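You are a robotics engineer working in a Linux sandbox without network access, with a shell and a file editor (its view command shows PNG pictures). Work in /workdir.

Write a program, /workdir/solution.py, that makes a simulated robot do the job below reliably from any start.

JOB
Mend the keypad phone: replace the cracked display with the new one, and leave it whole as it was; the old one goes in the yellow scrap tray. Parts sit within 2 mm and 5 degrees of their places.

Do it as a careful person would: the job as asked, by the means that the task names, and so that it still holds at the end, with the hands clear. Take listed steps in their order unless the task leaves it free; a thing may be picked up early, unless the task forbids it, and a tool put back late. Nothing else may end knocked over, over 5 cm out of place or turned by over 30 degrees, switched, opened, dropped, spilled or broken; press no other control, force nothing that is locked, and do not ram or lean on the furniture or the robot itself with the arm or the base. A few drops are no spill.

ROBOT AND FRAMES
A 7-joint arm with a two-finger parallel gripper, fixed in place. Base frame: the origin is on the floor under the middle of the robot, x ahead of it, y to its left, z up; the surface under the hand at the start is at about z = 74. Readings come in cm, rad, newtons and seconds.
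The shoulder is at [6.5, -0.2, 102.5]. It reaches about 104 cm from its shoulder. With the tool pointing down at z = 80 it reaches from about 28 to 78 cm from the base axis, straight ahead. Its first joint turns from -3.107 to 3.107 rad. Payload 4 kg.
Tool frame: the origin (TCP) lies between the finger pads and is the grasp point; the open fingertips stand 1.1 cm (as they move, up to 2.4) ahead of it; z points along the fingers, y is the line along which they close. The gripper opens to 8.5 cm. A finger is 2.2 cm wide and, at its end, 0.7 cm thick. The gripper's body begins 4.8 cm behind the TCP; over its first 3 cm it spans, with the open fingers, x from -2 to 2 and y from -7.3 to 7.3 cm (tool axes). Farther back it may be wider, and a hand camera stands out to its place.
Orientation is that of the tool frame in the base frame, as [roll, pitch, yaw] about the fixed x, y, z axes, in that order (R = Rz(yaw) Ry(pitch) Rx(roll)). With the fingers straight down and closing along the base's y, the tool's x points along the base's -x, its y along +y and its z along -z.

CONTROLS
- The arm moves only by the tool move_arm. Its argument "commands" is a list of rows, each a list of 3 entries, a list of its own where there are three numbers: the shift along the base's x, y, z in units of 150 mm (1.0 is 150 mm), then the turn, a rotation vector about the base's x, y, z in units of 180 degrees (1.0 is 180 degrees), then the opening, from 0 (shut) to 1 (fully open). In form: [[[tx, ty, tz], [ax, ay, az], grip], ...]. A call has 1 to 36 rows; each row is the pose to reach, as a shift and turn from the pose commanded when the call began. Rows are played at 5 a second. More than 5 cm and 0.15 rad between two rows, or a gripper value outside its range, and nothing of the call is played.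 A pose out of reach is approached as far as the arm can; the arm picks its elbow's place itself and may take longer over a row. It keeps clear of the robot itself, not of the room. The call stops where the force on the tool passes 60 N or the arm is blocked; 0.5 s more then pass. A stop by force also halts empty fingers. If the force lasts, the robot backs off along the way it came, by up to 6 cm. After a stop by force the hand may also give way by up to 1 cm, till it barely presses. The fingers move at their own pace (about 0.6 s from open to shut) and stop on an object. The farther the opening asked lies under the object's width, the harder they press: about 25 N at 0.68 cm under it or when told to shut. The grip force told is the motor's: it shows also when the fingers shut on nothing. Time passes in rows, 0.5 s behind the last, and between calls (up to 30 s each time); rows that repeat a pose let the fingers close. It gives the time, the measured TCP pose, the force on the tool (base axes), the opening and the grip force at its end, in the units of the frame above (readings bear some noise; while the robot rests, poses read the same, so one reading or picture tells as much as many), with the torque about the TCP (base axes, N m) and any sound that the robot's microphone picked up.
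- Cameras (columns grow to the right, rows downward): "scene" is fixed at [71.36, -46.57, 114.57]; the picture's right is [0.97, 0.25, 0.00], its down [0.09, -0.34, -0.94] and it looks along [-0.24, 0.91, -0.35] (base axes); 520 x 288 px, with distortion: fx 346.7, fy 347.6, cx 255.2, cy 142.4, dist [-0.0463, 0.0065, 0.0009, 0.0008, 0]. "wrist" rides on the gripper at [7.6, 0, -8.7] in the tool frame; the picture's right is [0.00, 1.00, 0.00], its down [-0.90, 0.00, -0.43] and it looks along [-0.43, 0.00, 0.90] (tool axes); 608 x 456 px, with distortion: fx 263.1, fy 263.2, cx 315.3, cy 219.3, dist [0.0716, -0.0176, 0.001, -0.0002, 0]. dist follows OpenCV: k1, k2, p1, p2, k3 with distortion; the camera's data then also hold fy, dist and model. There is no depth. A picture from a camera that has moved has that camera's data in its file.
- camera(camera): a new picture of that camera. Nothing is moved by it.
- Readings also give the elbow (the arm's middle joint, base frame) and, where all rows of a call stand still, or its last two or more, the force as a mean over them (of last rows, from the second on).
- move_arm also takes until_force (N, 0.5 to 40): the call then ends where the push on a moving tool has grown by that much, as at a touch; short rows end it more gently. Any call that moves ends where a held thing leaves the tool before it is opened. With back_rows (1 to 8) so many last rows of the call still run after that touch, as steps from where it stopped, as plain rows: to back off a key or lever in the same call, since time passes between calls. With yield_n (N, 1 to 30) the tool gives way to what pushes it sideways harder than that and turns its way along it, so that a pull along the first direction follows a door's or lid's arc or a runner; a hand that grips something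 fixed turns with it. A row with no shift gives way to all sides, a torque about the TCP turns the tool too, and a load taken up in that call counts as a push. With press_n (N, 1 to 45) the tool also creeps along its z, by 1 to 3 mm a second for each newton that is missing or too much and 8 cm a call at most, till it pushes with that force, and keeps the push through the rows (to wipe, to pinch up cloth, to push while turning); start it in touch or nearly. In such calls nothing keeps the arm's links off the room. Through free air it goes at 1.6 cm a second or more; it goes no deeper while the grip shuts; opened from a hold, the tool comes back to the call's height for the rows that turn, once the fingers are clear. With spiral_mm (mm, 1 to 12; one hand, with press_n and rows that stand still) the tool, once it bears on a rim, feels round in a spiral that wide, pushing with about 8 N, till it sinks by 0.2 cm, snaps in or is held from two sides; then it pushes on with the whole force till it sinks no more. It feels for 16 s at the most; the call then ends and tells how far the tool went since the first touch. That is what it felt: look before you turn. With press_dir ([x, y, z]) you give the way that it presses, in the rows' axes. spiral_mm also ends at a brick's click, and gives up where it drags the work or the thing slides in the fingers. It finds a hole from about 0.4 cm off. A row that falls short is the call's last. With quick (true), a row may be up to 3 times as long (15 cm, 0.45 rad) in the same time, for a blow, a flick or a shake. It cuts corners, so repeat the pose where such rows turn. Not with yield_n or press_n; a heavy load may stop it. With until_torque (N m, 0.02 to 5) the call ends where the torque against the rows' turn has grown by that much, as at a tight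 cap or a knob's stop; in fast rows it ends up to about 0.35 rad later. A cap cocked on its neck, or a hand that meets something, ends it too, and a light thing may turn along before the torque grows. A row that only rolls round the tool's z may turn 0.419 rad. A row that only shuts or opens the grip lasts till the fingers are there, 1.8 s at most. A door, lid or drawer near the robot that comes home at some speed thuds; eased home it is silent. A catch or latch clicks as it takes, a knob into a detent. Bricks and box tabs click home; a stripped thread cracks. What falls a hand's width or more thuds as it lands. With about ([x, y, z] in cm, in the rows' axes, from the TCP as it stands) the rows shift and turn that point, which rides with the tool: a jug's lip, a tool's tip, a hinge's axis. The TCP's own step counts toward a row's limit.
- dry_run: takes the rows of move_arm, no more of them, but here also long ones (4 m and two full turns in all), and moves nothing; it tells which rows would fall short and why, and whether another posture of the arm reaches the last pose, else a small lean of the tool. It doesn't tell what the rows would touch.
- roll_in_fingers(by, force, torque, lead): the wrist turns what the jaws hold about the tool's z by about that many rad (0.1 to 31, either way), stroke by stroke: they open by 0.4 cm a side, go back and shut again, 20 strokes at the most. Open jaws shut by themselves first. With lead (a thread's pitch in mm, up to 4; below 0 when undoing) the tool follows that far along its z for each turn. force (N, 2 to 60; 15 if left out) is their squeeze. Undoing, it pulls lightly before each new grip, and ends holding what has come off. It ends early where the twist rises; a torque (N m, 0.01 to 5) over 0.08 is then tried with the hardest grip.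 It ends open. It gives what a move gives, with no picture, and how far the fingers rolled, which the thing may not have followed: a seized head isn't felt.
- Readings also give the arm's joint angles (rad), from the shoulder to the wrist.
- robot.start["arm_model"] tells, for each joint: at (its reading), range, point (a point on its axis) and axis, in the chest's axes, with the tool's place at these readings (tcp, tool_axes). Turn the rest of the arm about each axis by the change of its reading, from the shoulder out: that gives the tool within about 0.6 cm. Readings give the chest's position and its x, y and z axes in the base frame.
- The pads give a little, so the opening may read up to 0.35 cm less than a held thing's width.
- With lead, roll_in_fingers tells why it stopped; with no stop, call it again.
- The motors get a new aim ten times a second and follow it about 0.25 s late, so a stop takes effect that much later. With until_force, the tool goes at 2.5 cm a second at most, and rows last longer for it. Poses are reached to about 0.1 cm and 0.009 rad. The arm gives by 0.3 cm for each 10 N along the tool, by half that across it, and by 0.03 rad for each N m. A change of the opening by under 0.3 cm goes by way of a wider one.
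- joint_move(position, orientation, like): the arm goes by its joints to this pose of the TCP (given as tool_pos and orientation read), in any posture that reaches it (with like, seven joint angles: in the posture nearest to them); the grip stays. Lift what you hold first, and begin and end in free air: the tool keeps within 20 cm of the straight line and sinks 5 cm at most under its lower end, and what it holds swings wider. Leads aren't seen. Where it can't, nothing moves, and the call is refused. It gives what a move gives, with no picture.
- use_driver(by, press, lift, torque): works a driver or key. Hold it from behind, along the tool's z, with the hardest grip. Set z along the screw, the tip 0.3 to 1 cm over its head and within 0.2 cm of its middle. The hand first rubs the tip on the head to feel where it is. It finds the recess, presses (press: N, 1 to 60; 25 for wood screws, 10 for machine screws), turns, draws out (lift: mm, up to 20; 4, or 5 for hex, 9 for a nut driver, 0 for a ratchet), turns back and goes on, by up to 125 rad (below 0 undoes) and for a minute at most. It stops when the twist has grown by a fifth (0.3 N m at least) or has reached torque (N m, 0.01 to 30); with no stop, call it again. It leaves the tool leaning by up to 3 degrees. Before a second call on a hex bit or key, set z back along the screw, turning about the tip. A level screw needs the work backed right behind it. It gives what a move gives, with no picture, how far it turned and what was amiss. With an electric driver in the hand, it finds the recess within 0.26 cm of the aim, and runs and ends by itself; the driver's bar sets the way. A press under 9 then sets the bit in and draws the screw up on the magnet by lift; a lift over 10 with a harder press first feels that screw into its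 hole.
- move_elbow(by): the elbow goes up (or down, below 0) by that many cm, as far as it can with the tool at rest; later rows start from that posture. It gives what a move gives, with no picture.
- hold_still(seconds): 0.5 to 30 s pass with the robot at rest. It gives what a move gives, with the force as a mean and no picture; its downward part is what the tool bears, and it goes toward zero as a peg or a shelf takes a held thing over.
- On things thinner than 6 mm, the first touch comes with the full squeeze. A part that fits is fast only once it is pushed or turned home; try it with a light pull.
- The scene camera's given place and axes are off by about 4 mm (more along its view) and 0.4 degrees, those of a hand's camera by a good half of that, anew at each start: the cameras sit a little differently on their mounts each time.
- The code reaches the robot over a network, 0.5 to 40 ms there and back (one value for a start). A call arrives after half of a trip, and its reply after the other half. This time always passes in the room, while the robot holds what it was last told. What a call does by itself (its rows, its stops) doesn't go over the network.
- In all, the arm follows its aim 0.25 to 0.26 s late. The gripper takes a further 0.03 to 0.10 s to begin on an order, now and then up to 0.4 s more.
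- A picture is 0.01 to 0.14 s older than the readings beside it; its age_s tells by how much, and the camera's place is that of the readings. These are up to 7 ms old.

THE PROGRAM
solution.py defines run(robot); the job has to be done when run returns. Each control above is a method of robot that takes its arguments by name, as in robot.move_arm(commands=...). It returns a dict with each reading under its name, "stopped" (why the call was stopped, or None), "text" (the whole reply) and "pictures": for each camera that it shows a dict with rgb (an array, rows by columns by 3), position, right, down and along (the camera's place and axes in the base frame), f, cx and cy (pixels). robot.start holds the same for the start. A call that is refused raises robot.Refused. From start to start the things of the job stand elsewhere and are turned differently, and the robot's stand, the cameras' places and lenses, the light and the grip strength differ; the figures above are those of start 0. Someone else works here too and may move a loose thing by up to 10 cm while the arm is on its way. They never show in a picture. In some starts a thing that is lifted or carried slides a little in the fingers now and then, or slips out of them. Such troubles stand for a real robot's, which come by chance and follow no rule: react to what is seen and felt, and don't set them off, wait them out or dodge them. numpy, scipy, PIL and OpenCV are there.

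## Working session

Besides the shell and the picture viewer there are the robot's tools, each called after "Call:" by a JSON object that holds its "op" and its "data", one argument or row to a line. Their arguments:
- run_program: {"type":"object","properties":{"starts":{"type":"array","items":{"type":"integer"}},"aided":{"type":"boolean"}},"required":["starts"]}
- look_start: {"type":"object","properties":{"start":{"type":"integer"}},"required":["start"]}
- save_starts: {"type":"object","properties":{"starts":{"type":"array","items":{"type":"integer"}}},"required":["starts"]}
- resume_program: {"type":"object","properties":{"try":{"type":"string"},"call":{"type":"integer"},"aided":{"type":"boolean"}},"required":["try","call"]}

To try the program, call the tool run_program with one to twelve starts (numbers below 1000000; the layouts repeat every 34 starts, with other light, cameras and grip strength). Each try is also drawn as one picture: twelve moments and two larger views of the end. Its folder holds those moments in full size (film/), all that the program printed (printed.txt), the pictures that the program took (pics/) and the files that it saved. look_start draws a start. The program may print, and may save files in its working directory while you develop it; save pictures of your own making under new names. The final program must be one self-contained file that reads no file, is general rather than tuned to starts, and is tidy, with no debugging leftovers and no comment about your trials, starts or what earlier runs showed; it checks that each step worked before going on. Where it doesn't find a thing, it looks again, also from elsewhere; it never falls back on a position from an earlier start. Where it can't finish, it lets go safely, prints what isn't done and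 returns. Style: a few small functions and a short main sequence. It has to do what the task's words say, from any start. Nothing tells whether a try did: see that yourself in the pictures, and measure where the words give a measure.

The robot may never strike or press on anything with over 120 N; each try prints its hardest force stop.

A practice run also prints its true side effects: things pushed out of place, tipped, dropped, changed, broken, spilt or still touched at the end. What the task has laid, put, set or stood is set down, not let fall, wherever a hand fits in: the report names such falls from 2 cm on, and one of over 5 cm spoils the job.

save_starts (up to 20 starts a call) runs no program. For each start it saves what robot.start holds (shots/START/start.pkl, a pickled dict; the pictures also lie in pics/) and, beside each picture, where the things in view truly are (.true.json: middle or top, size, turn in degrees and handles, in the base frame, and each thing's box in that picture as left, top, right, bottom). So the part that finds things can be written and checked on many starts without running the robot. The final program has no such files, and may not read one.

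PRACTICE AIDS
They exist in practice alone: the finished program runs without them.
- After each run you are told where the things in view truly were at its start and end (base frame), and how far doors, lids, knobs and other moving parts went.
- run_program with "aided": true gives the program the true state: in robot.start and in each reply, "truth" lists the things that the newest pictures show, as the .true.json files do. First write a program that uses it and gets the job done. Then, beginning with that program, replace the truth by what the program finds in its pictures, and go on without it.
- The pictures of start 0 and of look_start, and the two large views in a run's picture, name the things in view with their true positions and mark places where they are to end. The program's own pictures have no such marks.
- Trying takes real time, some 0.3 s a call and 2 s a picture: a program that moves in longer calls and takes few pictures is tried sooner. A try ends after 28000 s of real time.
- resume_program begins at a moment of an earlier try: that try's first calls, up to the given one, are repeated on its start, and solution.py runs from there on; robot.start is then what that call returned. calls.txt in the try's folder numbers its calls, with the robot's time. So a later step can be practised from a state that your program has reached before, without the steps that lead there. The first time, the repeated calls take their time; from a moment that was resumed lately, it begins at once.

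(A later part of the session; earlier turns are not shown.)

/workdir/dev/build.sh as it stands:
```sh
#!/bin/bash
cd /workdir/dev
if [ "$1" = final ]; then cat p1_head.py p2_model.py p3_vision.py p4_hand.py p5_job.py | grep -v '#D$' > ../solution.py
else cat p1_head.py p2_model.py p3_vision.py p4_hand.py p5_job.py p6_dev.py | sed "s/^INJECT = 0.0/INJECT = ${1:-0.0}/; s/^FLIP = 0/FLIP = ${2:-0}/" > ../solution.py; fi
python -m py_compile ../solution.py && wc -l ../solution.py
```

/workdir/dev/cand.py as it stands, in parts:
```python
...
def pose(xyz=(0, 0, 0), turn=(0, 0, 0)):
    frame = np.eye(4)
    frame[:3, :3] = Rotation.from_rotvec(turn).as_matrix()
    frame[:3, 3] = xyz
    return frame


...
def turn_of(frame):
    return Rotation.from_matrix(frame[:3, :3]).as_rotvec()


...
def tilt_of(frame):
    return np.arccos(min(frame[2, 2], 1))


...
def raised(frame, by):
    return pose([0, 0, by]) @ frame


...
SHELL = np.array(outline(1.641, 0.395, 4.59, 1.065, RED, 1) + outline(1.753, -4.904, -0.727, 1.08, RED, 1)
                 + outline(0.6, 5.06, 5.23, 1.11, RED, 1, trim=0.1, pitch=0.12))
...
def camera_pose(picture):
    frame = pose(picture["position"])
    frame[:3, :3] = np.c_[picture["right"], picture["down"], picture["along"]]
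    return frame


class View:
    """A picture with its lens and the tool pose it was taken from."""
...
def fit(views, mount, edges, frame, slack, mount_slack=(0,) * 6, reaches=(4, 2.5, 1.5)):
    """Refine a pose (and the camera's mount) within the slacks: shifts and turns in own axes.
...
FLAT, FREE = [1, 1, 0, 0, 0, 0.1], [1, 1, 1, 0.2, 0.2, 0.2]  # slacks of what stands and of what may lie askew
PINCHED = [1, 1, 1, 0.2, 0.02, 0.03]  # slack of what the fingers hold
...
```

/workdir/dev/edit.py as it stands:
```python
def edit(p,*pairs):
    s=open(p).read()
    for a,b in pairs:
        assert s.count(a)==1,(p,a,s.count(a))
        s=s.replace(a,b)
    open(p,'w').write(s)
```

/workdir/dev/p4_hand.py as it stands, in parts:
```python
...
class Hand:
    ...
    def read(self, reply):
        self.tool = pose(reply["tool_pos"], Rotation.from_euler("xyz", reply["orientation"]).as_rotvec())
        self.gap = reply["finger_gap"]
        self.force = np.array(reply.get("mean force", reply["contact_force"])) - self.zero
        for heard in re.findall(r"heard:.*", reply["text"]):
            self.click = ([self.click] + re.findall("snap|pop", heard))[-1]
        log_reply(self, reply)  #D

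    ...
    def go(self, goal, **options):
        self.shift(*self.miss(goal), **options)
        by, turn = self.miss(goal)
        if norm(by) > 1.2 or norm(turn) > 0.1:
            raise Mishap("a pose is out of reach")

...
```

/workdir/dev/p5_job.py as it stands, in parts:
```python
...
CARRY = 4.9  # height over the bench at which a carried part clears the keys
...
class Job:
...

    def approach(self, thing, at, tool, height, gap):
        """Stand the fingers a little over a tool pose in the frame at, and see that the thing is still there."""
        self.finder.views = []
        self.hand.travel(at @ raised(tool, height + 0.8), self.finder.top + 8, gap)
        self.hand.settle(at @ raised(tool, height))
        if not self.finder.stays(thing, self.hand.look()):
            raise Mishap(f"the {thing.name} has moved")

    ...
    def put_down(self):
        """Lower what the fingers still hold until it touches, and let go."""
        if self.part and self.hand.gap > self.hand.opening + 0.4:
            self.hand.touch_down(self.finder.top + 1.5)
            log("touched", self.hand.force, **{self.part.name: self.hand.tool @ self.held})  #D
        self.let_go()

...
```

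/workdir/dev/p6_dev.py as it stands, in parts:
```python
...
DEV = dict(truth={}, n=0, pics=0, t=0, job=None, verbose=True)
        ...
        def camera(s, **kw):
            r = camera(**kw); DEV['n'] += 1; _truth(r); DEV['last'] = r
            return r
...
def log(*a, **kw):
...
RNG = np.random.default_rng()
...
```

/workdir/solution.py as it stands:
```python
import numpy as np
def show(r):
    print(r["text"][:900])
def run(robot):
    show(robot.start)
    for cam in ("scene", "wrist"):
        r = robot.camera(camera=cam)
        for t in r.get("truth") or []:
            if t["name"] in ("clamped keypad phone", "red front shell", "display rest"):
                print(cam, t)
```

```bash
cd /workdir && bash dev/build.sh final && cmp solution.py dev/bak/final_d.py && python - <<'E'
import cv2,numpy as np
a,b=[cv2.imread('runs/037_start194/pics/%d_wrist.png'%k) for k in (406,447)]
cv2.imwrite('dev/z1.png',np.hstack([cv2.resize(x[40:420,130:480],None,fx=1.6,fy=1.6,interpolation=cv2.INTER_CUBIC) for x in (a,b)]))
for x in (a,b):
    m=(x[...,2].astype(int)-x[...,1]>35); m[:,:270]=0
    n,l,s,c=cv2.connectedComponentsWithStats(m.astype(np.uint8)); k=1+s[1:,4].argmax(); print(s[k],c[k])
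E
```

```text
889 ../solution.py
[  270   142   113   209 10716] [325.07642777 233.25261292]
[  270   146   119   220 11687] [327.71036194 241.18636091]
```

View /workdir/dev/z1.png

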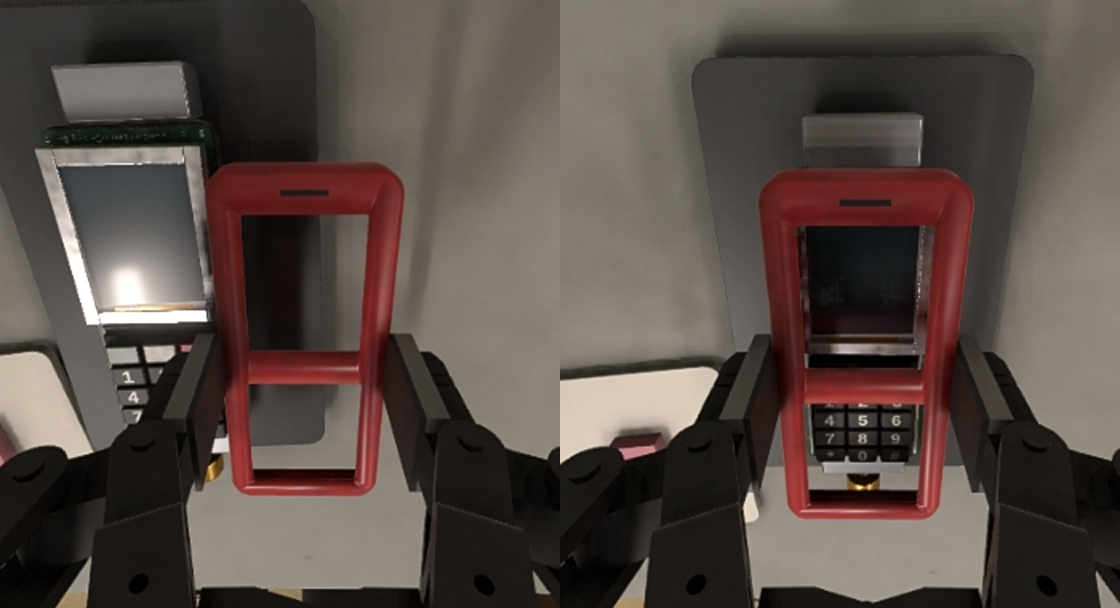

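```bash
cd /workdir && cat > solution.py <<'E'
import numpy as np
def state(robot, r):
    T = {t["name"]: t for t in r.get("truth") or []}
    s, c = T.get("red front shell"), T.get("clamped keypad phone")
    print(r["time_s"], r["tool_pos"], r.get("mean force", r["contact_force"]), r["finger_gap"], r["stopped"],
          s and (s["centre"], s["tilt"]), c and c["centre"])
def move(robot, by, step=4.0, hold=0, gap=4.05, **kw):
    by = np.array(by, float); n = int(max(1, np.ceil(np.linalg.norm(by) / step)))
    rows = [[(min(k / n, 1) * by / 15).tolist(), [0, 0, 0], gap / 8.5] for k in range(1, n + hold + 1)]
    r = robot.move_arm(commands=rows, **kw)
    r["truth"] = robot.camera(camera="scene").get("truth")
    state(robot, r)
    return r
def run(robot):
    r = move(robot, [0, 0, 0], hold=2)
    goal = np.array([36.78, 49.48, 81.1])
    r = move(robot, goal - r["tool_pos"], until_force=2.5)
    for k in range(4):
        r = move(robot, [-0.15, 0.3, 0], step=0.1, hold=0)
    r = move(robot, [0, 0, 1.5], step=1.5)
    r = move(robot, goal + [0, 0, 1.5] - r["tool_pos"], until_force=2.5)
E
```

```text
(no output)
```

Call:
{"op": "resume_program", "data": {
  "try": "037_start194",
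  "call": 361,
  "aided": true
}}

```text
start 194: the program ran to its end; ended at 457 s after 16 calls; force stops 0; side effects: kp cover is still touched; picture: runs/041_start194/film.png
truly, at the start (base frame, cm): new display middle [21.6, 53.4, 75.5], turned -37.0 degrees; phone keypad middle [34.8, 47.5, 78.1], turned -45.0 degrees; red front shell middle [36.8, 49.5, 77.9], turned -45.0 degrees; cracked display middle [38.5, 51.2, 78.0], turned -45.0 degrees; scrap top [64.3, 21.9, 74.4], turned -45.0 degrees; display rest middle [21.6, 53.4, 74.6], turned -37.0 degrees; clamped keypad phone middle [36.7, 49.4, 76.0], turned -45.0 degrees; yellow test plug middle [6.8, 58.6, 74.6], turned 45.0 degrees; blue test plug middle [9.0, 61.4, 74.6], turned 45.0 degrees; purple test plug middle [11.9, 63.4, 74.5], turned 45.0 degrees; test speaker middle [13.4, 76.4, 78.5], turned -45.0 degrees
truly, at the end (base frame, cm): new display middle [38.5, 51.3, 78.0], turned -45.0 degrees; phone keypad middle [34.8, 47.5, 78.1], turned -45.0 degrees; display retainer middle [38.4, 51.2, 77.9], turned -45.0 degrees; red front shell middle [36.7, 49.5, 81.0], turned -45.0 degrees; cracked display middle [64.1, 22.0, 74.6], turned -45.0 degrees; scrap top [64.4, 21.9, 74.4], turned -45.0 degrees; clamped keypad phone middle [36.7, 49.4, 76.0], turned -45.0 degrees; display rest middle [21.6, 53.4, 74.6], turned -37.0 degrees; repair leaflet middle [65.6, 58.4, 87.3], turned -45.0 degrees; purple test plug middle [11.9, 63.4, 74.5], turned 45.0 degrees; blue test plug middle [9.0, 61.4, 74.6], turned 45.0 degrees; yellow test plug middle [6.8, 58.6, 74.6], turned 45.0 degrees; test speaker middle [13.4, 76.4, 78.5], turned -45.0 degrees; yellow scrap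 tray middle [64.4, 21.9, 75.2], turned -45.0 degrees; stock carton of fuses middle [44.0, 91.0, 77.3], turned -41.0 degrees
441.0 [45.35, 31.23, 81.07] [-0.19, 0.07, -0.19] 5.02 None ([45.4, 31.2, 79.4], 1) [36.7, 49.4, 76.0]
449.6 [36.71, 49.62, 81.18] [0.1, -0.8, -0.2] 5.02 None ([36.7, 49.6, 79.5], 1) [36.7, 49.4, 76.0]
450.9 [36.61, 49.9, 81.07] [0.7, 0.2, -0.4] 5.02 None ([36.6, 49.9, 79.4], 1) [36.7, 49.4, 76.0]
452.2 [36.44, 50.19, 81.08] [-0.8, 1.0, -0.2] 5.02 None ([36.4, 50.2, 79.4], 1) [36.7, 49.4, 76.0]
453.6 [36.25, 50.36, 81.09] [-0.3, -0.7, 0.7] 5.02 None ([36.2, 50.3, 79.5], 1) [36.7, 49.4, 76.0]
454.9 [36.07, 50.66, 81.05] [0.1, 0.0, -0.3] 5.02 None ([36.1, 50.7, 79.4], 1) [36.7, 49.4, 76.0]
455.6 [36.15, 50.64, 82.63] [-0.1, 0.1, -0.2] 5.02 None ([36.1, 50.6, 81.0], 1) [36.7, 49.4, 76.0]
456.7 [36.73, 49.53, 82.68] [-0.1, -0.2, 0.1] 5.02 None ([36.7, 49.5, 81.0], 1) [36.7, 49.4, 76.0]
```

```bash
cd /workdir && python - <<'E'
s=open('solution.py').read()
s=s.replace("r = move(robot, [0, 0, 0], hold=2)","r = move(robot, [0, 0, -0.7], hold=2)").replace("49.48, 81.1]","49.48, 80.4]").replace("[-0.15, 0.3, 0], step=0.1, hold=0","[-0.1, 0.2, 0], step=0.1, hold=2")
open('solution.py','w').write(s)
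E
```

```text
(no output)
```

Call:
{"op": "resume_program", "data": {
  "try": "037_start194",
  "call": 361,
  "aided": true
}}

```text
start 194: the program ran to its end; ended at 456 s after 16 calls; force stops 0; side effects: kp keys is still touched; kp cover is still touched; picture: runs/042_start194/film.png
truly, at the start (base frame, cm): new display middle [21.6, 53.4, 75.5], turned -37.0 degrees; phone keypad middle [34.8, 47.5, 78.1], turned -45.0 degrees; red front shell middle [36.8, 49.5, 77.9], turned -45.0 degrees; cracked display middle [38.5, 51.2, 78.0], turned -45.0 degrees; scrap top [64.3, 21.9, 74.4], turned -45.0 degrees; display rest middle [21.6, 53.4, 74.6], turned -37.0 degrees; clamped keypad phone middle [36.7, 49.4, 76.0], turned -45.0 degrees; yellow test plug middle [6.8, 58.6, 74.6], turned 45.0 degrees; blue test plug middle [9.0, 61.4, 74.6], turned 45.0 degrees; purple test plug middle [11.9, 63.4, 74.5], turned 45.0 degrees; test speaker middle [13.4, 76.4, 78.5], turned -45.0 degrees
truly, at the end (base frame, cm): new display middle [38.4, 51.3, 78.0], turned -45.0 degrees; phone keypad middle [34.5, 47.8, 78.9], turned -45.0 degrees; display retainer middle [38.4, 51.2, 77.9], turned -45.0 degrees; red front shell middle [38.5, 45.6, 80.4], turned -45.0 degrees; cracked display middle [64.1, 22.0, 74.6], turned -45.0 degrees; scrap top [64.4, 21.9, 74.4], turned -45.0 degrees; clamped keypad phone middle [36.7, 49.4, 76.0], turned -45.0 degrees; display rest middle [21.6, 53.4, 74.6], turned -37.0 degrees; repair leaflet middle [65.6, 58.4, 87.3], turned -45.0 degrees; blue test plug middle [9.0, 61.4, 74.6], turned 45.0 degrees; yellow scrap tray middle [64.4, 21.9, 75.2], turned -45.0 degrees; test speaker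 middle [13.4, 76.4, 78.5], turned -45.0 degrees
441.0 [45.33, 31.21, 80.4] [-0.02, 0.13, -0.11] 5.02 None ([45.3, 31.2, 78.8], 1) [36.7, 49.4, 76.0]
447.9 [38.89, 44.86, 80.39] [1.0, -1.5, 0.1] 5.02 stopped in row 5: the force on the tool changed by as much as was asked; the commanded pose now lies on the row's line, as far along as the tool got ([38.9, 44.9, 78.7], 0) [36.7, 49.4, 76.0]
449.5 [38.91, 44.92, 80.34] [1.26, -3.71, 0.81] 5.02 None ([38.9, 44.9, 78.7], 1) [36.7, 49.4, 76.0]
451.0 [38.93, 44.98, 80.34] [1.69, -5.84, 1.06] 5.02 None ([38.9, 45.0, 78.7], 1) [36.7, 49.4, 76.0]
452.5 [38.91, 45.0, 80.34] [2.63, -7.19, 1.24] 5.02 None ([38.9, 45.0, 78.7], 1) [36.7, 49.4, 76.0]
454.1 [38.89, 45.03, 80.35] [3.35, -9.56, 1.9] 5.02 None ([38.9, 45.0, 78.7], 1) [36.7, 49.4, 76.0]
454.8 [38.55, 45.63, 82.01] [1.8, -1.6, 0.6] 5.02 None ([38.5, 45.6, 80.4], 0) [36.7, 49.4, 76.0]
455.7 [38.55, 45.65, 82.04] [0.6, -1.5, 0.2] 5.02 stopped in row 1: the force on the tool changed by as much as was asked; the commanded pose now lies on the row's line, as far along as the tool got ([38.5, 45.6, 80.4], 0) [36.7, 49.4, 76.0]
```

```bash
cd /workdir/dev && grep -n "def carry" -A6 p5_job.py && grep -n "def put_down" -A7 p5_job.py && grep -n "def travel" -A10 p4_hand.py && grep -n "CARRY" *.py | grep -v '^m' ; cat p6_dev.py
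```

```text
255:    def carry(self, goal):
256-        """Bring the held part to a little over the goal."""
257-        tool, clear = goal @ inv(self.held), self.finder.top + CARRY - goal[2, 3]
258-        self.hand.travel(raised(tool, min(clear, 3)), tool[2, 3] + clear + 4 * tilt_of(self.hand.tool @ self.held))
259-
260-    def sits_right(self, view):
261-        """Measure anew how the part sits in the fingers; whether it can be fitted so."""
285:    def put_down(self):
286-        """Lower what the fingers still hold until it touches, and let go."""
287-        if self.part and self.hand.gap > self.hand.opening + 0.4:
288-            self.hand.touch_down(self.finder.top + 1.5)
289-            log("touched", self.hand.force, **{self.part.name: self.hand.tool @ self.held})  #D
290-        self.let_go()
291-
292-    def let_go(self):
97:    def travel(self, goal, floor, gap=None):
98-        """Go to the goal; the way across stays above the height floor, and a touch ends the way down."""
99-        floor = max(floor, min(self.tool[2, 3], goal[2, 3]))
100-        if self.tool[2, 3] < floor - 0.1:
101-            self.go(raised(self.tool, floor - self.tool[2, 3]), step=1.5)
102-        self.go(raised(goal, max(0, floor - goal[2, 3])), gap=gap)
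103-        if goal[2, 3] < floor - 0.1:
104-            self.go(goal, step=0.5, until_force=5)
105-
106-    def relax(self, push=0.0):
107-        """Give way until only a downward push is left."""
cand.py:626:CARRY = 4.9  # height over the bench at which a carried part clears the keys
cand.py:728:        tool, clear = goal @ inv(self.held), self.finder.top + CARRY - goal[2, 3]
p5_job.py:152:CARRY = 4.9  # height over the bench at which a carried part clears the keys
p5_job.py:257:        tool, clear = goal @ inv(self.held), self.finder.top + CARRY - goal[2, 3]
p6_dev.py:86:    mid[2, 3] = job.finder.top + CARRY


# ---------------------------------------------------------------- dev logging
import pickle, time
np.set_printoptions(precision=2, suppress=True, linewidth=200)
DEV = dict(truth={}, n=0, pics=0, t=0, job=None, verbose=True)
NAMES = {'front shell': ('red front shell', 0), 'retainer': ('display retainer', 0), 'cracked display': ('cracked display', 0), 'new display': ('new display', 0), 'display rest': ('display rest', 0), 'phone': ('clamped keypad phone', 0), 'scrap tray': ('yellow scrap tray', 0)}


def _truth(reply):
    for t in reply.get('truth') or []:
        old = DEV['truth'].get(t['name'])
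        job = DEV['job']
        if old and 'centre' in t and norm(np.subtract(t['centre'], old['centre'])) > 0.25 and not (job and job.part and NAMES[job.part.name][0] == t['name']):
            print('   #%d MOVED' % DEV['n'], t['name'], old['centre'], t['centre'], old['yaw'], t['yaw'], t['tilt'], file=open('log.txt', 'a'))
        DEV['truth'][t['name']] = t


def log_job(job):
    DEV['job'] = job
    robot = job.hand.robot
    camera = robot.camera

    class Wrap:
        def __getattr__(s, k):
            return getattr(robot, k)

        def camera(s, **kw):
            r = camera(**kw); DEV['n'] += 1; _truth(r); DEV['last'] = r
            return r
    job.hand.robot = Wrap()


def log_reply(hand, reply):
    _truth(reply)
    if reply['time_s'] > 0:
        DEV['n'] += 1
    DEV['t'], DEV['grip'] = reply['time_s'], reply['gripper_force']
    ex = [x[:150] for x in reply['text'].split('\n') if x and not x.startswith(('time_s', 'tool_pos', 'orient', 'contact_f', 'ft_t', 'finger_g', 'gripper_f', 'joint a', 'elbow', 'chest', 'joints allow', 'truth', 'mean', 'stops so'))]
    job = DEV['job']
    if job and job.phone.at is not None:
        T = inv(job.phone.at) @ hand.tool
        tip = apply(T, np.array([0, 0, fingertip(hand.gap)]))
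        with open('moves.txt', 'a') as f:
            print(DEV['n'], reply['time_s'], tip, np.degrees(turn_of(T @ inv(GRIP))).round(1), 'F', (inv(job.phone.at)[:3, :3] @ hand.force).round(1), 'gap', hand.gap, hand.tool[:3, 3], 'elbow', reply['elbow'], 'j7', reply['joint angles'][6], ex or '', file=f)
    if ex:
        print('   #%d' % DEV['n'], ex, file=open('log.txt', 'a'))


def log_view(hand, view):
    r = DEV['last']
    job = DEV['job']
    pickle.dump(dict(pic=r['pictures']['wrist'], tool=hand.tool, mount=hand.mount, gap=hand.gap, truth=r.get('truth'), phone=job.phone.at), open('v%03d.pkl' % DEV['n'], 'wb'))


def log(*a, **kw):
    out = []
    job = DEV['job']
    for name, at in kw.items():
        if job.phone.at is not None:
            rel = inv(job.phone.at) @ at
            out += ['rel', rel[:3, 3], np.degrees(turn_of(rel)).round(1)]
        t = DEV['truth'].get(NAMES[name][0])
        if t:
            out += ['ERR', pose(turn=[0, 0, -job.finder.heading])[:3, :3] @ (at[:3, 3] - np.r_[t['centre'][:2], t['foot_top_z'][0]]), 'yaw %.1f' % (np.degrees(yaw_of(at)) - t['yaw']), 'tilt', t['tilt']]
    print('#%d' % DEV['n'], *['%.2f' % x if isinstance(x, (float, np.floating)) else x for x in a], *out, file=open('log.txt', 'a'))


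INJECT = 0.0
RNG = np.random.default_rng()


def inject(job, goal):
    part, hand = job.part, job.hand
    key = part.name, goal[2, 3] > 77
    if RNG.random() > INJECT or DEV.setdefault('inj', []).count(key) >= 1:
        return
    DEV['inj'].append(key)
    a, b = hand.tool @ job.held, goal
    xs = [(inv(job.phone.at) @ f)[0, 3] for f in (a, b)]
    share = RNG.random()
    if RNG.random() < 0.6 and abs(xs[1] - xs[0]) > 5:
        x = RNG.uniform(0.5, 9.5) * np.sign(xs[0] + xs[1])
        share = float(np.clip((x - xs[0]) / (xs[1] - xs[0]), 0, 1))
    mid = pose(share * (b[:3, 3] - a[:3, 3])) @ a @ pose(turn=share * turn_of(inv(a) @ b))
    mid[2, 3] = job.finder.top + CARRY
    tool = mid @ inv(job.held)
    hand.travel(tool, tool[2, 3])
    try:
        hand.shift(gap=hand.gap + 1.5, hold=6)
    except Mishap:
        pass
    hand.look()
    t = DEV['truth'].get(NAMES[part.name][0])
    rel = inv(job.phone.at) @ pose(t['centre'])
    log("INJECT", part.name, (inv(job.phone.at) @ mid)[:2, 3].round(1), '->', rel[:3, 3].round(1), 'yaw', t['yaw'] + 45, 'tilt', t['tilt'])
    job.part.at = level(hand.tool @ job.held)
    job.part = None
    raise Mishap("injected")


FLIP = 0


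def flip_first(job, part):
    if not FLIP or part is job.shell or part.name in DEV.setdefault('flipped', []):
        return
    DEV['flipped'].append(part.name)
    if part is job.old and RNG.random() < 0.5:
        return
    for _ in range(4):
        job.finder.locate(part)
        t = DEV['truth'][NAMES[part.name][0]]
        if t['tilt'] > 90:
            break
        log("FLIP", part.name)
        job.turn_over(part)
```

```bash
cd /workdir/dev && python - <<'E'
from edit import edit
edit('p5_job.py',
('''CARRY = 4.9  # height over the bench at which a carried part clears the keys
''','''CARRY = 4.6  # height over the bench that clears the keys
'''),
('''        """Bring the held part to a little over the goal."""
        tool, clear = goal @ inv(self.held), self.finder.top + CARRY - goal[2, 3]
        self.hand.travel(raised(tool, min(clear, 3)), tool[2, 3] + clear + 4 * tilt_of(self.hand.tool @ self.held))
''','''        """Bring the held part to a little over the goal, with room for it to slide down; after a touch, back again."""
        hand, start, tool = self.hand, self.hand.tool, goal @ inv(self.held)
        clear = self.finder.top + CARRY + self.part.height - goal[2, 3]
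        clear -= sag(self, goal)  #D
        floor = tool[2, 3] + clear + 4 * tilt_of(start @ self.held)
        try:
            hand.travel(raised(tool, min(clear, 3)), floor, until_force=5)
        except Mishap:
            if self.holding():
                hand.travel(start, floor)
            raise
'''),
('''    def put_down(self):
        """Lower what the fingers still hold until it touches, and let go."""
        if self.part and self.hand.gap > self.hand.opening + 0.4:
''','''    def put_down(self):
        """Lower what the fingers still hold until it touches, and let go."""
        if self.holding():
'''),
('''    def approach(self, thing''','''    def holding(self):
        return self.part and self.hand.gap > self.hand.opening + 0.4

    def approach(self, thing'''))
edit('p4_hand.py',
('def travel(self, goal, floor, gap=None):','def travel(self, goal, floor, **options):'),
('max(0, floor - goal[2, 3])), gap=gap)','max(0, floor - goal[2, 3])), **options)'))
edit('p6_dev.py',
('job.finder.top + CARRY\n','job.finder.top + CARRY + part.height\n'),
('FLIP = 0\n','''SAG = 0


def sag(job, goal):
    key = job.part.name
    if not SAG or goal[2, 3] < 77 or key in DEV.setdefault('sag', []):
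        return 0
    DEV['sag'].append(key)
    by = job.part.height + RNG.uniform(0.3, 0.75)
    log("SAG", key, by)
    return by


FLIP = 0
'''))
E
grep -n "travel(" p4_hand.py p5_job.py p6_dev.py
```

```text
p4_hand.py:97:    def travel(self, goal, floor, **options):
p5_job.py:40:        self.hand.travel(raised(tool, max(0, floor - tool[2, 3])), floor, OPEN)
p5_job.py:208:        self.hand.travel(at @ raised(tool, height + 0.8), self.finder.top + 8, gap)
p5_job.py:265:            hand.travel(raised(tool, min(clear, 3)), floor, until_force=5)
p5_job.py:268:                hand.travel(start, floor)
p6_dev.py:88:    hand.travel(tool, tool[2, 3])
```

```bash
cd /workdir/dev && sed -i 's/floor - tool\[2, 3\])), floor, OPEN)/floor - tool[2, 3])), floor, gap=OPEN)/; s/self.finder.top + 8, gap)/self.finder.top + 8, gap=gap)/' p5_job.py && sed -i 's#s/^FLIP = 0/FLIP = ${2:-0}/#s/^FLIP = 0/FLIP = ${2:-0}/; s/^SAG = 0/SAG = ${3:-0}/#' build.sh && cat build.sh && cd .. && bash dev/build.sh final && diff dev/bak/final_d.py solution.py; awk 'length>120' solution.py; bash dev/build.sh 0 0 1
```

```text
#!/bin/bash
cd /workdir/dev
if [ "$1" = final ]; then cat p1_head.py p2_model.py p3_vision.py p4_hand.py p5_job.py | grep -v '#D$' > ../solution.py
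else cat p1_head.py p2_model.py p3_vision.py p4_hand.py p5_job.py p6_dev.py | sed "s/^INJECT = 0.0/INJECT = ${1:-0.0}/; s/^FLIP = 0/FLIP = ${2:-0}/; s/^SAG = 0/SAG = ${3:-0}/" > ../solution.py; fi
python -m py_compile ../solution.py && wc -l ../solution.py
899 ../solution.py
422c422
<     def travel(self, goal, floor, gap=None):
---
>     def travel(self, goal, floor, **options):
427c427
<         self.go(raised(goal, max(0, floor - goal[2, 3])), gap=gap)
---
>         self.go(raised(goal, max(0, floor - goal[2, 3])), **options)
517c517
<         self.hand.travel(raised(tool, max(0, floor - tool[2, 3])), floor, OPEN)
---
>         self.hand.travel(raised(tool, max(0, floor - tool[2, 3])), floor, gap=OPEN)
625c625
< CARRY = 4.9  # height over the bench at which a carried part clears the keys
---
> CARRY = 4.6  # height over the bench that clears the keys
673a674,676
>     def holding(self):
>         return self.part and self.hand.gap > self.hand.opening + 0.4
> 
677c680
<         self.hand.travel(at @ raised(tool, height + 0.8), self.finder.top + 8, gap)
---
>         self.hand.travel(at @ raised(tool, height + 0.8), self.finder.top + 8, gap=gap)
726,728c729,738
<         """Bring the held part to a little over the goal."""
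<         tool, clear = goal @ inv(self.held), self.finder.top + CARRY - goal[2, 3]
<         self.hand.travel(raised(tool, min(clear, 3)), tool[2, 3] + clear + 4 * tilt_of(self.hand.tool @ self.held))
---
>         """Bring the held part to a little over the goal, with room for it to slide down; after a touch, back again."""
>         hand, start, tool = self.hand, self.hand.tool, goal @ inv(self.held)
>         clear = self.finder.top + CARRY + self.part.height - goal[2, 3]
>         floor = tool[2, 3] + clear + 4 * tilt_of(start @ self.held)
>         try:
>             hand.travel(raised(tool, min(clear, 3)), floor, until_force=5)
>         except Mishap:
>             if self.holding():
>                 hand.travel(start, floor)
>             raise
755c765
<         if self.part and self.hand.gap > self.hand.opening + 0.4:
---
>         if self.holding():
1053 ../solution.py
```

Call:
{"op": "run_program", "data": {
  "starts": [194,5,12,21],
  "aided": true
}}

```text
start 194: the program ran to its end; ended at 585 s after 448 calls; force stops 0; side effects: none; picture: runs/043_start194/film.png
truly, at the start (base frame, cm): new display middle [21.6, 53.4, 75.5], turned -37.0 degrees; phone keypad middle [34.8, 47.5, 78.1], turned -45.0 degrees; red front shell middle [36.8, 49.5, 77.9], turned -45.0 degrees; cracked display middle [38.5, 51.2, 78.0], turned -45.0 degrees; scrap top [64.3, 21.9, 74.4], turned -45.0 degrees; display rest middle [21.6, 53.4, 74.6], turned -37.0 degrees; clamped keypad phone middle [36.7, 49.4, 76.0], turned -45.0 degrees; yellow test plug middle [6.8, 58.6, 74.6], turned 45.0 degrees; blue test plug middle [9.0, 61.4, 74.6], turned 45.0 degrees; purple test plug middle [11.9, 63.4, 74.5], turned 45.0 degrees; test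 speaker middle [13.4, 76.4, 78.5], turned -45.0 degrees
truly, at the end (base frame, cm): new display middle [38.5, 51.3, 78.0], turned -45.0 degrees; phone keypad middle [34.7, 47.5, 78.1], turned -45.0 degrees; display retainer middle [38.4, 51.2, 77.9], turned -45.0 degrees; red front shell middle [36.8, 49.5, 77.9], turned -45.0 degrees; cracked display middle [64.3, 21.8, 74.6], turned -45.0 degrees; scrap top [64.3, 21.9, 74.4], turned -45.0 degrees; clamped keypad phone middle [36.7, 49.4, 76.0], turned -45.0 degrees; display rest middle [21.6, 53.4, 74.6], turned -37.0 degrees; repair leaflet middle [65.6, 58.4, 87.3], turned -45.0 degrees; purple test plug middle [11.9, 63.4, 74.5], turned 45.0 degrees; blue test plug middle [9.0, 61.4, 74.6], turned 45.0 degrees; yellow test plug middle [6.8, 58.6, 74.6], turned 45.0 degrees; test speaker middle [13.4, 76.4, 78.5], turned -45.0 degrees; yellow scrap tray middle [64.3, 21.9, 75.2], turned -45.0 degrees; stock carton of fuses middle [44.0, 91.0, 77.3], turned -41.0 degrees
Mishap: the hand was stopped in row 5: the held thing left the tool
Mishap: the hand was stopped in row 4: the force on the tool changed by as much as was asked
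Mishap: the hand was stopped in row 3: the force on the tool changed by as much as was asked
Mishap: the hand was stopped in row 5: the force on the tool changed by as much as was asked
The phone is mended.

start 5: the program ran to its end; ended at 641 s after 464 calls; force stops 0; side effects: none; picture: runs/043_start5/film.png
truly, at the start (base frame, cm): new display middle [18.5, 47.0, 75.5], turned -78.0 degrees; phone keypad middle [34.8, 40.5, 78.1], turned -45.0 degrees; red front shell middle [36.8, 42.4, 77.9], turned -45.0 degrees; cracked display middle [38.5, 44.1, 78.0], turned -45.0 degrees; scrap top [64.3, 14.9, 74.4], turned -45.0 degrees; clamped keypad phone middle [36.7, 42.4, 76.0], turned -45.0 degrees; display rest middle [18.5, 47.0, 74.6], turned -78.0 degrees; repair leaflet middle [65.8, 48.3, 87.3], turned -38.0 degrees
truly, at the end (base frame, cm): new display middle [38.4, 44.1, 78.0], turned -45.0 degrees; phone keypad middle [34.8, 40.5, 78.1], turned -45.0 degrees; red front shell middle [36.8, 42.4, 77.9], turned -45.0 degrees; cracked display middle [64.5, 15.0, 74.6], turned -45.0 degrees; scrap top [64.4, 14.9, 74.4], turned -45.0 degrees; clamped keypad phone middle [36.7, 42.4, 76.0], turned -45.0 degrees; display rest middle [18.5, 47.0, 74.6], turned -78.0 degrees; repair leaflet middle [65.8, 48.3, 87.3], turned -38.0 degrees; purple test plug middle [11.9, 56.4, 74.5], turned 45.0 degrees; blue test plug middle [9.0, 54.4, 74.6], turned 45.0 degrees; yellow test plug middle [6.8, 51.5, 74.6], turned 45.0 degrees; test speaker middle [13.4, 69.3, 78.5], turned -45.0 degrees; yellow scrap tray middle [64.4, 14.9, 75.2], turned -45.0 degrees
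Mishap: the hand was stopped in row 5: the force on the tool changed by as much as was asked
Mishap: the hand was stopped in row 3: the force on the tool changed by as much as was asked
Mishap: the hand was stopped in row 1: the held thing left the tool
Mishap: the hand was stopped in row 5: the force on the tool changed by as much as was asked
The phone is mended.

start 12: the program ran to its end; ended at 570 s after 418 calls; force stops 0; side effects: none; picture: runs/043_start12/film.png
truly, at the start (base frame, cm): new display middle [36.0, 70.3, 75.5], turned -26.0 degrees; phone keypad middle [41.9, 54.6, 78.1], turned -45.0 degrees; red front shell middle [43.8, 56.6, 77.9], turned -45.0 degrees; cracked display middle [45.5, 58.3, 78.0], turned -45.0 degrees; scrap top [71.4, 29.0, 74.4], turned -45.0 degrees
truly, at the end (base frame, cm): new display middle [45.5, 58.3, 78.0], turned -46.0 degrees; phone keypad middle [41.8, 54.6, 78.1], turned -45.0 degrees; display retainer middle [45.5, 58.3, 77.9], turned -45.0 degrees; red front shell middle [43.8, 56.6, 77.9], turned -45.0 degrees; cracked display middle [71.5, 29.0, 74.6], turned -45.0 degrees; scrap top [71.4, 29.0, 74.4], turned -45.0 degrees; clamped keypad phone middle [43.8, 56.5, 76.0], turned -45.0 degrees; display rest middle [36.0, 70.3, 74.6], turned -26.0 degrees; repair leaflet middle [71.0, 63.8, 87.3], turned -47.0 degrees; purple test plug middle [19.0, 70.5, 74.5], turned 45.0 degrees; blue test plug middle [16.0, 68.5, 74.6], turned 45.0 degrees; yellow test plug middle [13.9, 65.7, 74.6], turned 45.0 degrees; test speaker middle [20.5, 83.4, 78.5], turned -45.0 degrees; stock carton of wick middle [55.8, 93.4, 78.2], turned -47.0 degrees; yellow scrap tray middle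 [71.4, 29.0, 75.2], turned -45.0 degrees; stock carton of fuses middle [51.1, 98.1, 77.3], turned -41.0 degrees
Mishap: the hand was stopped in row 3: the force on the tool changed by as much as was asked
Mishap: the hand was stopped in row 5: the force on the tool changed by as much as was asked
The phone is mended.

start 21: the program ran to its end; ended at 668 s after 497 calls; force stops 0; side effects: none; picture: runs/043_start21/film.png
truly, at the start (base frame, cm): new display middle [19.8, 65.2, 75.5], turned -34.0 degrees; phone keypad middle [34.8, 61.7, 78.1], turned -45.0 degrees; red front shell middle [36.8, 63.6, 77.9], turned -45.0 degrees; cracked display middle [38.5, 65.3, 78.0], turned -45.0 degrees; scrap top [64.3, 36.1, 74.4], turned -45.0 degrees; yellow scrap tray middle [64.3, 36.1, 75.2], turned -45.0 degrees; clamped keypad phone middle [36.7, 63.6, 76.0], turned -45.0 degrees
truly, at the end (base frame, cm): new display middle [38.4, 65.3, 78.0], turned -45.0 degrees; phone keypad middle [34.8, 61.6, 78.1], turned -45.0 degrees; red front shell middle [36.8, 63.6, 77.9], turned -45.0 degrees; cracked display middle [64.3, 36.1, 74.6], turned -45.0 degrees; scrap top [64.3, 36.1, 74.4], turned -45.0 degrees; clamped keypad phone middle [36.7, 63.6, 76.0], turned -45.0 degrees; display rest middle [19.8, 65.2, 74.6], turned -34.0 degrees; repair leaflet middle [63.0, 67.4, 87.3], turned -49.0 degrees; purple test plug middle [11.9, 77.6, 74.5], turned 45.0 degrees; blue test plug middle [9.0, 75.6, 74.6], turned 45.0 degrees; yellow test plug middle [6.8, 72.8, 74.6], turned 45.0 degrees; test speaker middle [13.4, 90.5, 78.5], turned -45.0 degrees; stock carton of wick middle [48.7, 100.5, 78.2], turned -47.0 degrees;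 yellow scrap tray middle [64.3, 36.1, 75.2], turned -45.0 degrees; stock carton of fuses middle [44.0, 105.2, 77.3], turned -41.0 degrees
Mishap: the hand was stopped in row 4: the held thing left the tool
Mishap: the hand was stopped in row 4: the force on the tool changed by as much as was asked
Mishap: the hand was stopped in row 4: the held thing left the tool
Mishap: the hand was stopped in row 3: the force on the tool changed by as much as was asked
Mishap: the hand was stopped in row 5: the force on the tool changed by as much as was asked
The phone is mended.
```

```bash
cd /workdir && for s in 194 5 12 21; do echo == $s; grep -E "SAG|MOVED|stopped|held |lowered" runs/043_start$s/log.txt | cut -c1-190; done
```

```text
== 194
   #78 ["stopped in row 4: the force on the tool changed by as much as was asked; the commanded pose now lies on the row's line, as far along as the tool got"]
   #107 ['stopped in row 5: the held thing left the tool; the commanded pose is now the measured one']
#107 MISHAP the hand was stopped in row 5: the held thing left the tool
   #151 ["stopped in row 3: the force on the tool changed by as much as was asked; the commanded pose now lies on the row's line, as far along as the tool got"]
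#180 SAG new display 1.04
   #182 ["stopped in row 4: the force on the tool changed by as much as was asked; the commanded pose now lies on the row's line, as far along as the tool got"]
#184 MISHAP the hand was stopped in row 4: the force on the tool changed by as much as was asked
   #185 ["stopped in row 14: the force on the tool changed by as much as was asked; the commanded pose now lies on the row's line, as far along as the tool got"]
#213 held new display 1.00 [-0.07  0.04  0.13] [ 0.1  1.2 -0.4] rel [-0.02  2.32  5.27] [0.4 1.1 0.1] ERR [-0.03  0.05  0.06] yaw 0.1 tilt 1
#222 lowered -0.02 [-0.98 -0.62  4.07] None [ 0.05 -0.02  0.02]
#253 SAG retainer 1.13
   #255 ["stopped in row 3: the force on the tool changed by as much as was asked; the commanded pose now lies on the row's line, as far along as the tool got"]
#257 MISHAP the hand was stopped in row 3: the force on the tool changed by as much as was asked
   #258 ["stopped in row 15: the force on the tool changed by as much as was asked; the commanded pose now lies on the row's line, as far along as the tool got"]
#287 held retainer 0.97 [-0.   -0.06 -0.05] [-0.4 -0.2  0.2] rel [0.08 2.38 5.17] [-0.6 -0.2 -0.1] ERR [ 0.06 -0.04 -0.05] yaw -0.4 tilt 0
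#299 lowered 0.03 [-0.91 -0.76  8.48] snap [ 0.01 -0.01 -0.03]
#355 SAG front shell 1.49
   #357 ["stopped in row 5: the force on the tool changed by as much as was asked; the commanded pose now lies on the row's line, as far along as the tool got"]
#360 MISHAP the hand was stopped in row 5: the force on the tool changed by as much as was asked
   #361 ["stopped in row 13: the force on the tool changed by as much as was asked; the commanded pose now lies on the row's line, as far along as the tool got"]
#394 held front shell 0.78 [0.01 0.   0.03] [ 0.5 -0.3  0. ] rel [ 0.09 -0.1   5.67] [ 0.5 -0.5 -0.3] ERR [-0.04  0.05  0.05] yaw -0.5 tilt 0
#412 lowered 0.00 [-0.14 -1.63  7.7 ] snap [ 0.02  0.01 -0.  ]
== 5
   #73 ["stopped in row 30: the force on the tool changed by as much as was asked; the commanded pose now lies on the row's line, as far along as the tool got"]
   #100 ["stopped in row 30: the force on the tool changed by as much as was asked; the commanded pose now lies on the row's line, as far along as the tool got"]
   #138 ["stopped in row 3: the force on the tool changed by as much as was asked; the commanded pose now lies on the row's line, as far along as the tool got"]
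#170 SAG new display 0.96
   #172 ["stopped in row 5: the force on the tool changed by as much as was asked; the commanded pose now lies on the row's line, as far along as the tool got"]
#174 MISHAP the hand was stopped in row 5: the force on the tool changed by as much as was asked
   #175 ["stopped in row 15: the force on the tool changed by as much as was asked; the commanded pose now lies on the row's line, as far along as the tool got"]
#206 held new display 1.00 [0.04 0.04 0.1 ] [ 0.3 -1.2 -0.4] rel [0.02 2.4  5.06] [ 0.1 -1.4 -0.1] ERR [-0.    0.05  0.04] yaw -0.3 tilt 2
#215 lowered -0.03 [-0.82 -1.04  5.66] None [0.05 0.06 0.03]
#242 SAG retainer 1.13
   #244 ["stopped in row 3: the force on the tool changed by as much as was asked; the commanded pose now lies on the row's line, as far along as the tool got"]
#246 MISHAP the hand was stopped in row 3: the force on the tool changed by as much as was asked
   #247 ["stopped in row 14: the force on the tool changed by as much as was asked; the commanded pose now lies on the row's line, as far along as the tool got"]
   #273 ['stopped in row 1: the held thing left the tool; the commanded pose is now the measured one']
#273 MISHAP the hand was stopped in row 1: the held thing left the tool
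#305 held retainer 0.97 [ 0.03 -0.06 -0.03] [-0.5  0.3 -0. ] rel [0.07 2.35 5.14] [-0.5  0.1  0.1] ERR [-0.   -0.09 -0.09] yaw -0.1 tilt 0
#318 lowered -0.04 [-1.55 -2.06  7.63] snap [ 0.02 -0.01  0.04]
#376 SAG front shell 1.42
   #378 ["stopped in row 5: the force on the tool changed by as much as was asked; the commanded pose now lies on the row's line, as far along as the tool got"]
#380 MISHAP the hand was stopped in row 5: the force on the tool changed by as much as was asked
   #381 ["stopped in row 15: the force on the tool changed by as much as was asked; the commanded pose now lies on the row's line, as far along as the tool got"]
#408 held front shell 0.83 [-0.03 -0.02 -0.01] [ 0.2 -0.8 -0.1] rel [ 0.02 -0.13  5.72] [ 0.2 -0.8 -0.3] ERR [-0.03 -0.01 -0.01] yaw -0.5 tilt 0
#425 lowered 0.01 [ 0.19 -0.76  7.86] snap [ 0.02  0.   -0.01]
== 12
   #68 ["stopped in row 30: the force on the tool changed by as much as was asked; the commanded pose now lies on the row's line, as far along as the tool got"]
   #97 ["stopped in row 3: the force on the tool changed by as much as was asked; the commanded pose now lies on the row's line, as far along as the tool got"]
   #141 ["stopped in row 4: the force on the tool changed by as much as was asked; the commanded pose now lies on the row's line, as far along as the tool got"]
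#173 SAG new display 0.82
#177 held new display 1.00 [0.02 0.04 0.07] [-0.2 -0.6 -0.2] rel [0.06 2.43 4.12] [-0.1 -0.8 -0.4] ERR [-0.03  0.01  0.01] yaw -0.5 tilt 1
#186 lowered 0.00 [1.49 0.18 2.74] None [-0.03 -0.05 -0.01]
#219 SAG retainer 1.38
   #221 ["stopped in row 3: the force on the tool changed by as much as was asked; the commanded pose now lies on the row's line, as far along as the tool got"]
#223 MISHAP the hand was stopped in row 3: the force on the tool changed by as much as was asked
   #224 ["stopped in row 17: the force on the tool changed by as much as was asked; the commanded pose now lies on the row's line, as far along as the tool got"]
#253 held retainer 0.87 [-0.08 -0.05 -0.03] [-0.4  0.5 -0.2] rel [-0.02  2.45  5.26] [-0.4  0.5 -0.3] ERR [ 0.02 -0.1  -0.06] yaw -0.5 tilt 0
#270 lowered -0.03 [-0.82 -1.41  8.1 ] snap [ 0.02 -0.02  0.03]
#330 SAG front shell 1.59
   #332 ["stopped in row 5: the force on the tool changed by as much as was asked; the commanded pose now lies on the row's line, as far along as the tool got"]
#334 MISHAP the hand was stopped in row 5: the force on the tool changed by as much as was asked
   #335 ["stopped in row 14: the force on the tool changed by as much as was asked; the commanded pose now lies on the row's line, as far along as the tool got"]
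#362 held front shell 0.87 [0.03 0.   0.02] [ 0.4 -0.1 -0.1] rel [0.18 0.1  5.56] [ 0.4 -0.1 -0.4] ERR [-0.01  0.01  0.05] yaw 0.4 tilt 0
#380 lowered -0.01 [-0.83 -0.67  7.34] snap [0.03 0.01 0.01]
== 21
   #70 ["stopped in row 3: the force on the tool changed by as much as was asked; the commanded pose now lies on the row's line, as far along as the tool got"]
   #100 ["stopped in row 3: the force on the tool changed by as much as was asked; the commanded pose now lies on the row's line, as far along as the tool got"]
   #131 ['stopped in row 4: the held thing left the tool; the commanded pose is now the measured one']
#131 MISHAP the hand was stopped in row 4: the held thing left the tool
   #172 ["stopped in row 4: the force on the tool changed by as much as was asked; the commanded pose now lies on the row's line, as far along as the tool got"]
#202 SAG new display 0.81
   #204 ["stopped in row 4: the force on the tool changed by as much as was asked; the commanded pose now lies on the row's line, as far along as the tool got"]
#206 MISHAP the hand was stopped in row 4: the force on the tool changed by as much as was asked
   #207 ["stopped in row 13: the force on the tool changed by as much as was asked; the commanded pose now lies on the row's line, as far along as the tool got"]
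#234 held new display 1.00 [-0.01  0.02  0.03] [ 0.3 -1.1  0.1] rel [0.1  2.37 5.14] [ 0.5 -1.3  0.4] ERR [-0.02  0.02  0.03] yaw -0.6 tilt 2
#241 lowered 0.04 [ 0.21 -0.31  3.53] None [ 0.03 -0.02 -0.04]
   #242 ['stopped in row 4: the held thing left the tool; the commanded pose is now the measured one']
#242 MISHAP the hand was stopped in row 4: the held thing left the tool
#261 held new display 1.00 [0.02 0.03 0.07] [ 2.3 -0.5  0. ] rel [-0.02  2.43  4.98] [ 2.3 -0.5 -0.1] ERR [0.01 0.07 0.17] yaw -0.0 tilt 2
#271 lowered 0.01 [-0.32 -0.53  3.29] None [ 0.07 -0.03 -0.01]
#298 SAG retainer 1.21
   #300 ["stopped in row 3: the force on the tool changed by as much as was asked; the commanded pose now lies on the row's line, as far along as the tool got"]
#302 MISHAP the hand was stopped in row 3: the force on the tool changed by as much as was asked
   #303 ["stopped in row 13: the force on the tool changed by as much as was asked; the commanded pose now lies on the row's line, as far along as the tool got"]
#330 held retainer 0.91 [ 0.02 -0.07 -0.09] [-0.9  0.1 -0.3] rel [0.04 2.41 5.25] [-0.9  0.1 -0.2] ERR [ 0.04 -0.07 -0.17] yaw -0.4 tilt 0
#345 lowered 0.02 [ 0.56 -0.82  7.56] snap [ 0.03  0.01 -0.02]
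#406 SAG front shell 1.45
   #408 ["stopped in row 5: the force on the tool changed by as much as was asked; the commanded pose now lies on the row's line, as far along as the tool got"]
#410 MISHAP the hand was stopped in row 5: the force on the tool changed by as much as was asked
   #411 ["stopped in row 14: the force on the tool changed by as much as was asked; the commanded pose now lies on the row's line, as far along as the tool got"]
#439 held front shell 0.85 [-0.03 -0.03  0.02] [ 0.4 -0.8 -0.1] rel [-0.12  0.03  5.87] [ 0.3 -0.8  0.3] ERR [-0.03  0.04  0.06] yaw 0.3 tilt 0
#457 lowered -0.01 [-0.81 -0.61  7.81] snap [ 0.04 -0.01  0.01]
```

```bash
cd /workdir && bash dev/build.sh final && cp solution.py dev/cand.py && awk '/^ *#23[4-9]|^ *#24|^ *#25|^ *#26/' runs/043_start21/log.txt | cut -c1-200; sed -n '/^239 /,/^246 /p' runs/043_start21/moves.txt | cut -c1-130; cd dev && cat > m50.py <<'E'
import json
from cand import *
np.set_printoptions(precision=2,suppress=True)
def load(k):
    p=json.load(open('../runs/037_start194/pics/%d_wrist.json'%k)); p['rgb']=cv2.imread('../runs/037_start194/pics/%d_wrist.png'%k)[...,::-1]
    return View(p,camera_pose(p))
a,b=load(447),load(406); I=np.eye(4)
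guess=pose([34.4,53.4,78.9],[0,0,np.radians(-42)])
at,_,q=fit([a],I,SHELL,guess,FREE,reaches=(10,5,2.5,1.5)); print(q,at[:3,3])
planned=b.tool@inv(a.tool)@at
slides=[pose([0,y,z],[t,0,0]) for t in (0,-.15,.15) for z in (0,-.4) for y in (0,-.4,.4)]
F=[fit([b],I,SHELL,planned@s,PINCHED) for s in slides]; F=[(q,inv(planned)@x) for x,_,q in F]
q,s=max(F,key=lambda h:h[0]-.4*norm(h[1][:3,3])-2*tilt_of(h[1])); print('chosen',q,s[:3,3],np.degrees(turn_of(s)))
for q,s in F[:6]: print('%.2f'%q,s[:3,3],np.degrees(turn_of(s)))
E
python m50.py
```

```text
899 ../solution.py
#24 calibration 0.83 [ 0.05  0.07 -0.06] ERR [0.06 0.04 0.  ] yaw -0.1 tilt 0
#234 stays phone 0.69 rel [-0. -0.  0.] [0.  0.  0.1] ERR [ 0.02  0.04 -0.01] yaw 0.1 tilt 0
#234 held new display 1.00 [-0.01  0.02  0.03] [ 0.3 -1.1  0.1] rel [0.1  2.37 5.14] [ 0.5 -1.3  0.4] ERR [-0.02  0.02  0.03] yaw -0.6 tilt 2
#241 lowered 0.04 [ 0.21 -0.31  3.53] None [ 0.03 -0.02 -0.04]
   #242 ['stopped in row 4: the held thing left the tool; the commanded pose is now the measured one']
#242 MISHAP the hand was stopped in row 4: the held thing left the tool
#250 sight phone 17 1 0.75 rel [ 0.01 -0.01  0.  ] [0. 0. 0.] ERR [ 0.03  0.04 -0.01] yaw 0.0 tilt 0
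#250 sight phone 17 1 0.75 rel [ 0.01 -0.01  0.  ] [0. 0. 0.] ERR [ 0.03  0.04 -0.01] yaw 0.0 tilt 0
#250 sight new display 17 32 1.00 rel [-0.04  2.61  3.89] [ 0.   0.  -0.1] ERR [0.06 0.03 0.08] yaw -0.1 tilt 2
#250 sight new display 17 2 1.00 rel [-0.04  2.61  3.89] [ 0.   0.  -0.1] ERR [0.06 0.03 0.08] yaw -0.1 tilt 2
#250 OFF new display [-0.04  0.21  0.07] [ 0.   0.  -0.1]
#250 pick new display lean 0.10 grip 0
#255 stays new display 1.00 0.43 rel [-0.04  2.61  3.89] [ 0.   0.  -0.1] ERR [0.06 0.03 0.08] yaw -0.0 tilt 2
#257 gripped 3.62 31.00 [-0.15 -0.21  0.2 ] [ 0.02 -0.04 -0.07]
#261 stays phone 0.68 rel [-0. -0.  0.] [0. 0. 0.] ERR [ 0.03  0.04 -0.01] yaw 0.0 tilt 0
#261 held new display 1.00 [0.02 0.03 0.07] [ 2.3 -0.5  0. ] rel [-0.02  2.43  4.98] [ 2.3 -0.5 -0.1] ERR [0.01 0.07 0.17] yaw -0.0 tilt 2
239 340.7 [-0.02  2.4   3.96] [ 4.7  0.6 -0.2] F [0.1 1.3 0.5] gap 3.61 [38.31 65.18 80.24] elbow [23.82, 35.26, 117.18] j7 -0.34 
240 341.8 [-0.04  2.41  3.95] [ 4.7  0.6 -0.2] F [0.6 0.7 2.2] gap 3.61 [38.31 65.2  80.23] elbow [24.03, 35.06, 117.25] j7 -0.34 
241 342.9 [-0.04  2.42  3.95] [ 4.7  0.7 -0.2] F [ 0.4 -0.1  3.5] gap 3.61 [38.32 65.21 80.23] elbow [24.03, 35.06, 117.25] j7 -0.
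242 344.0 [0.4  2.61 4.29] [ 4.8  0.4 -0.4] F [4.9 0.3 8.4] gap 2.64 [38.75 65.03 80.65] elbow [23.89, 35.32, 117.23] j7 -0.339 ['
243 345.6 [0.33 2.67 4.29] [ 4.8  0.4 -0.4] F [0.5 0.4 0.6] gap 3.67 [38.74 65.13 80.57] elbow [23.95, 35.11, 117.1] j7 -0.339 
244 346.7 [0.36 2.65 6.37] [ 4.9  0.4 -0.4] F [ 0.9 -0.   0.4] gap 3.67 [38.75 65.09 82.65] elbow [23.99, 34.84, 117.85] j7 -0.337
245 348.1 [-1.95 -3.22  8.98] [22.4  3.7 19.4] F [ 0.1 -0.8  0.2] gap 8.54 [32.91 62.34 83.97] elbow [19.56, 27.58, 131.35] j7 -0.
246 349.1 [-1.91 -3.25  8.91] [22.6  3.9 19.2] F [0.6 0.4 0.2] gap 8.54 [32.92 62.29 83.9 ] elbow [19.33, 27.62, 131.01] j7 -0.143
0.6544270833333333 [34.53 52.93 78.92]
chosen 0.57421875 [ 0.    0.35 -0.16] [ 3.65  1.96 -2.05]
0.42 [ 0.04 -0.13 -0.51] [ 8.48  0.9  -1.43]
0.42 [ 0.04 -0.13 -0.51] [ 8.49  0.88 -1.43]
0.80 [ 0.05  0.52 -0.43] [ 9.34  1.47 -1.38]
0.31 [ 0.03  0.28 -0.44] [ 7.92  2.56 -1.29]
0.42 [ 0.04 -0.13 -0.51] [ 8.47  0.87 -1.43]
0.64 [-0.    0.31 -0.69] [ 3.83  1.35 -0.55]
```

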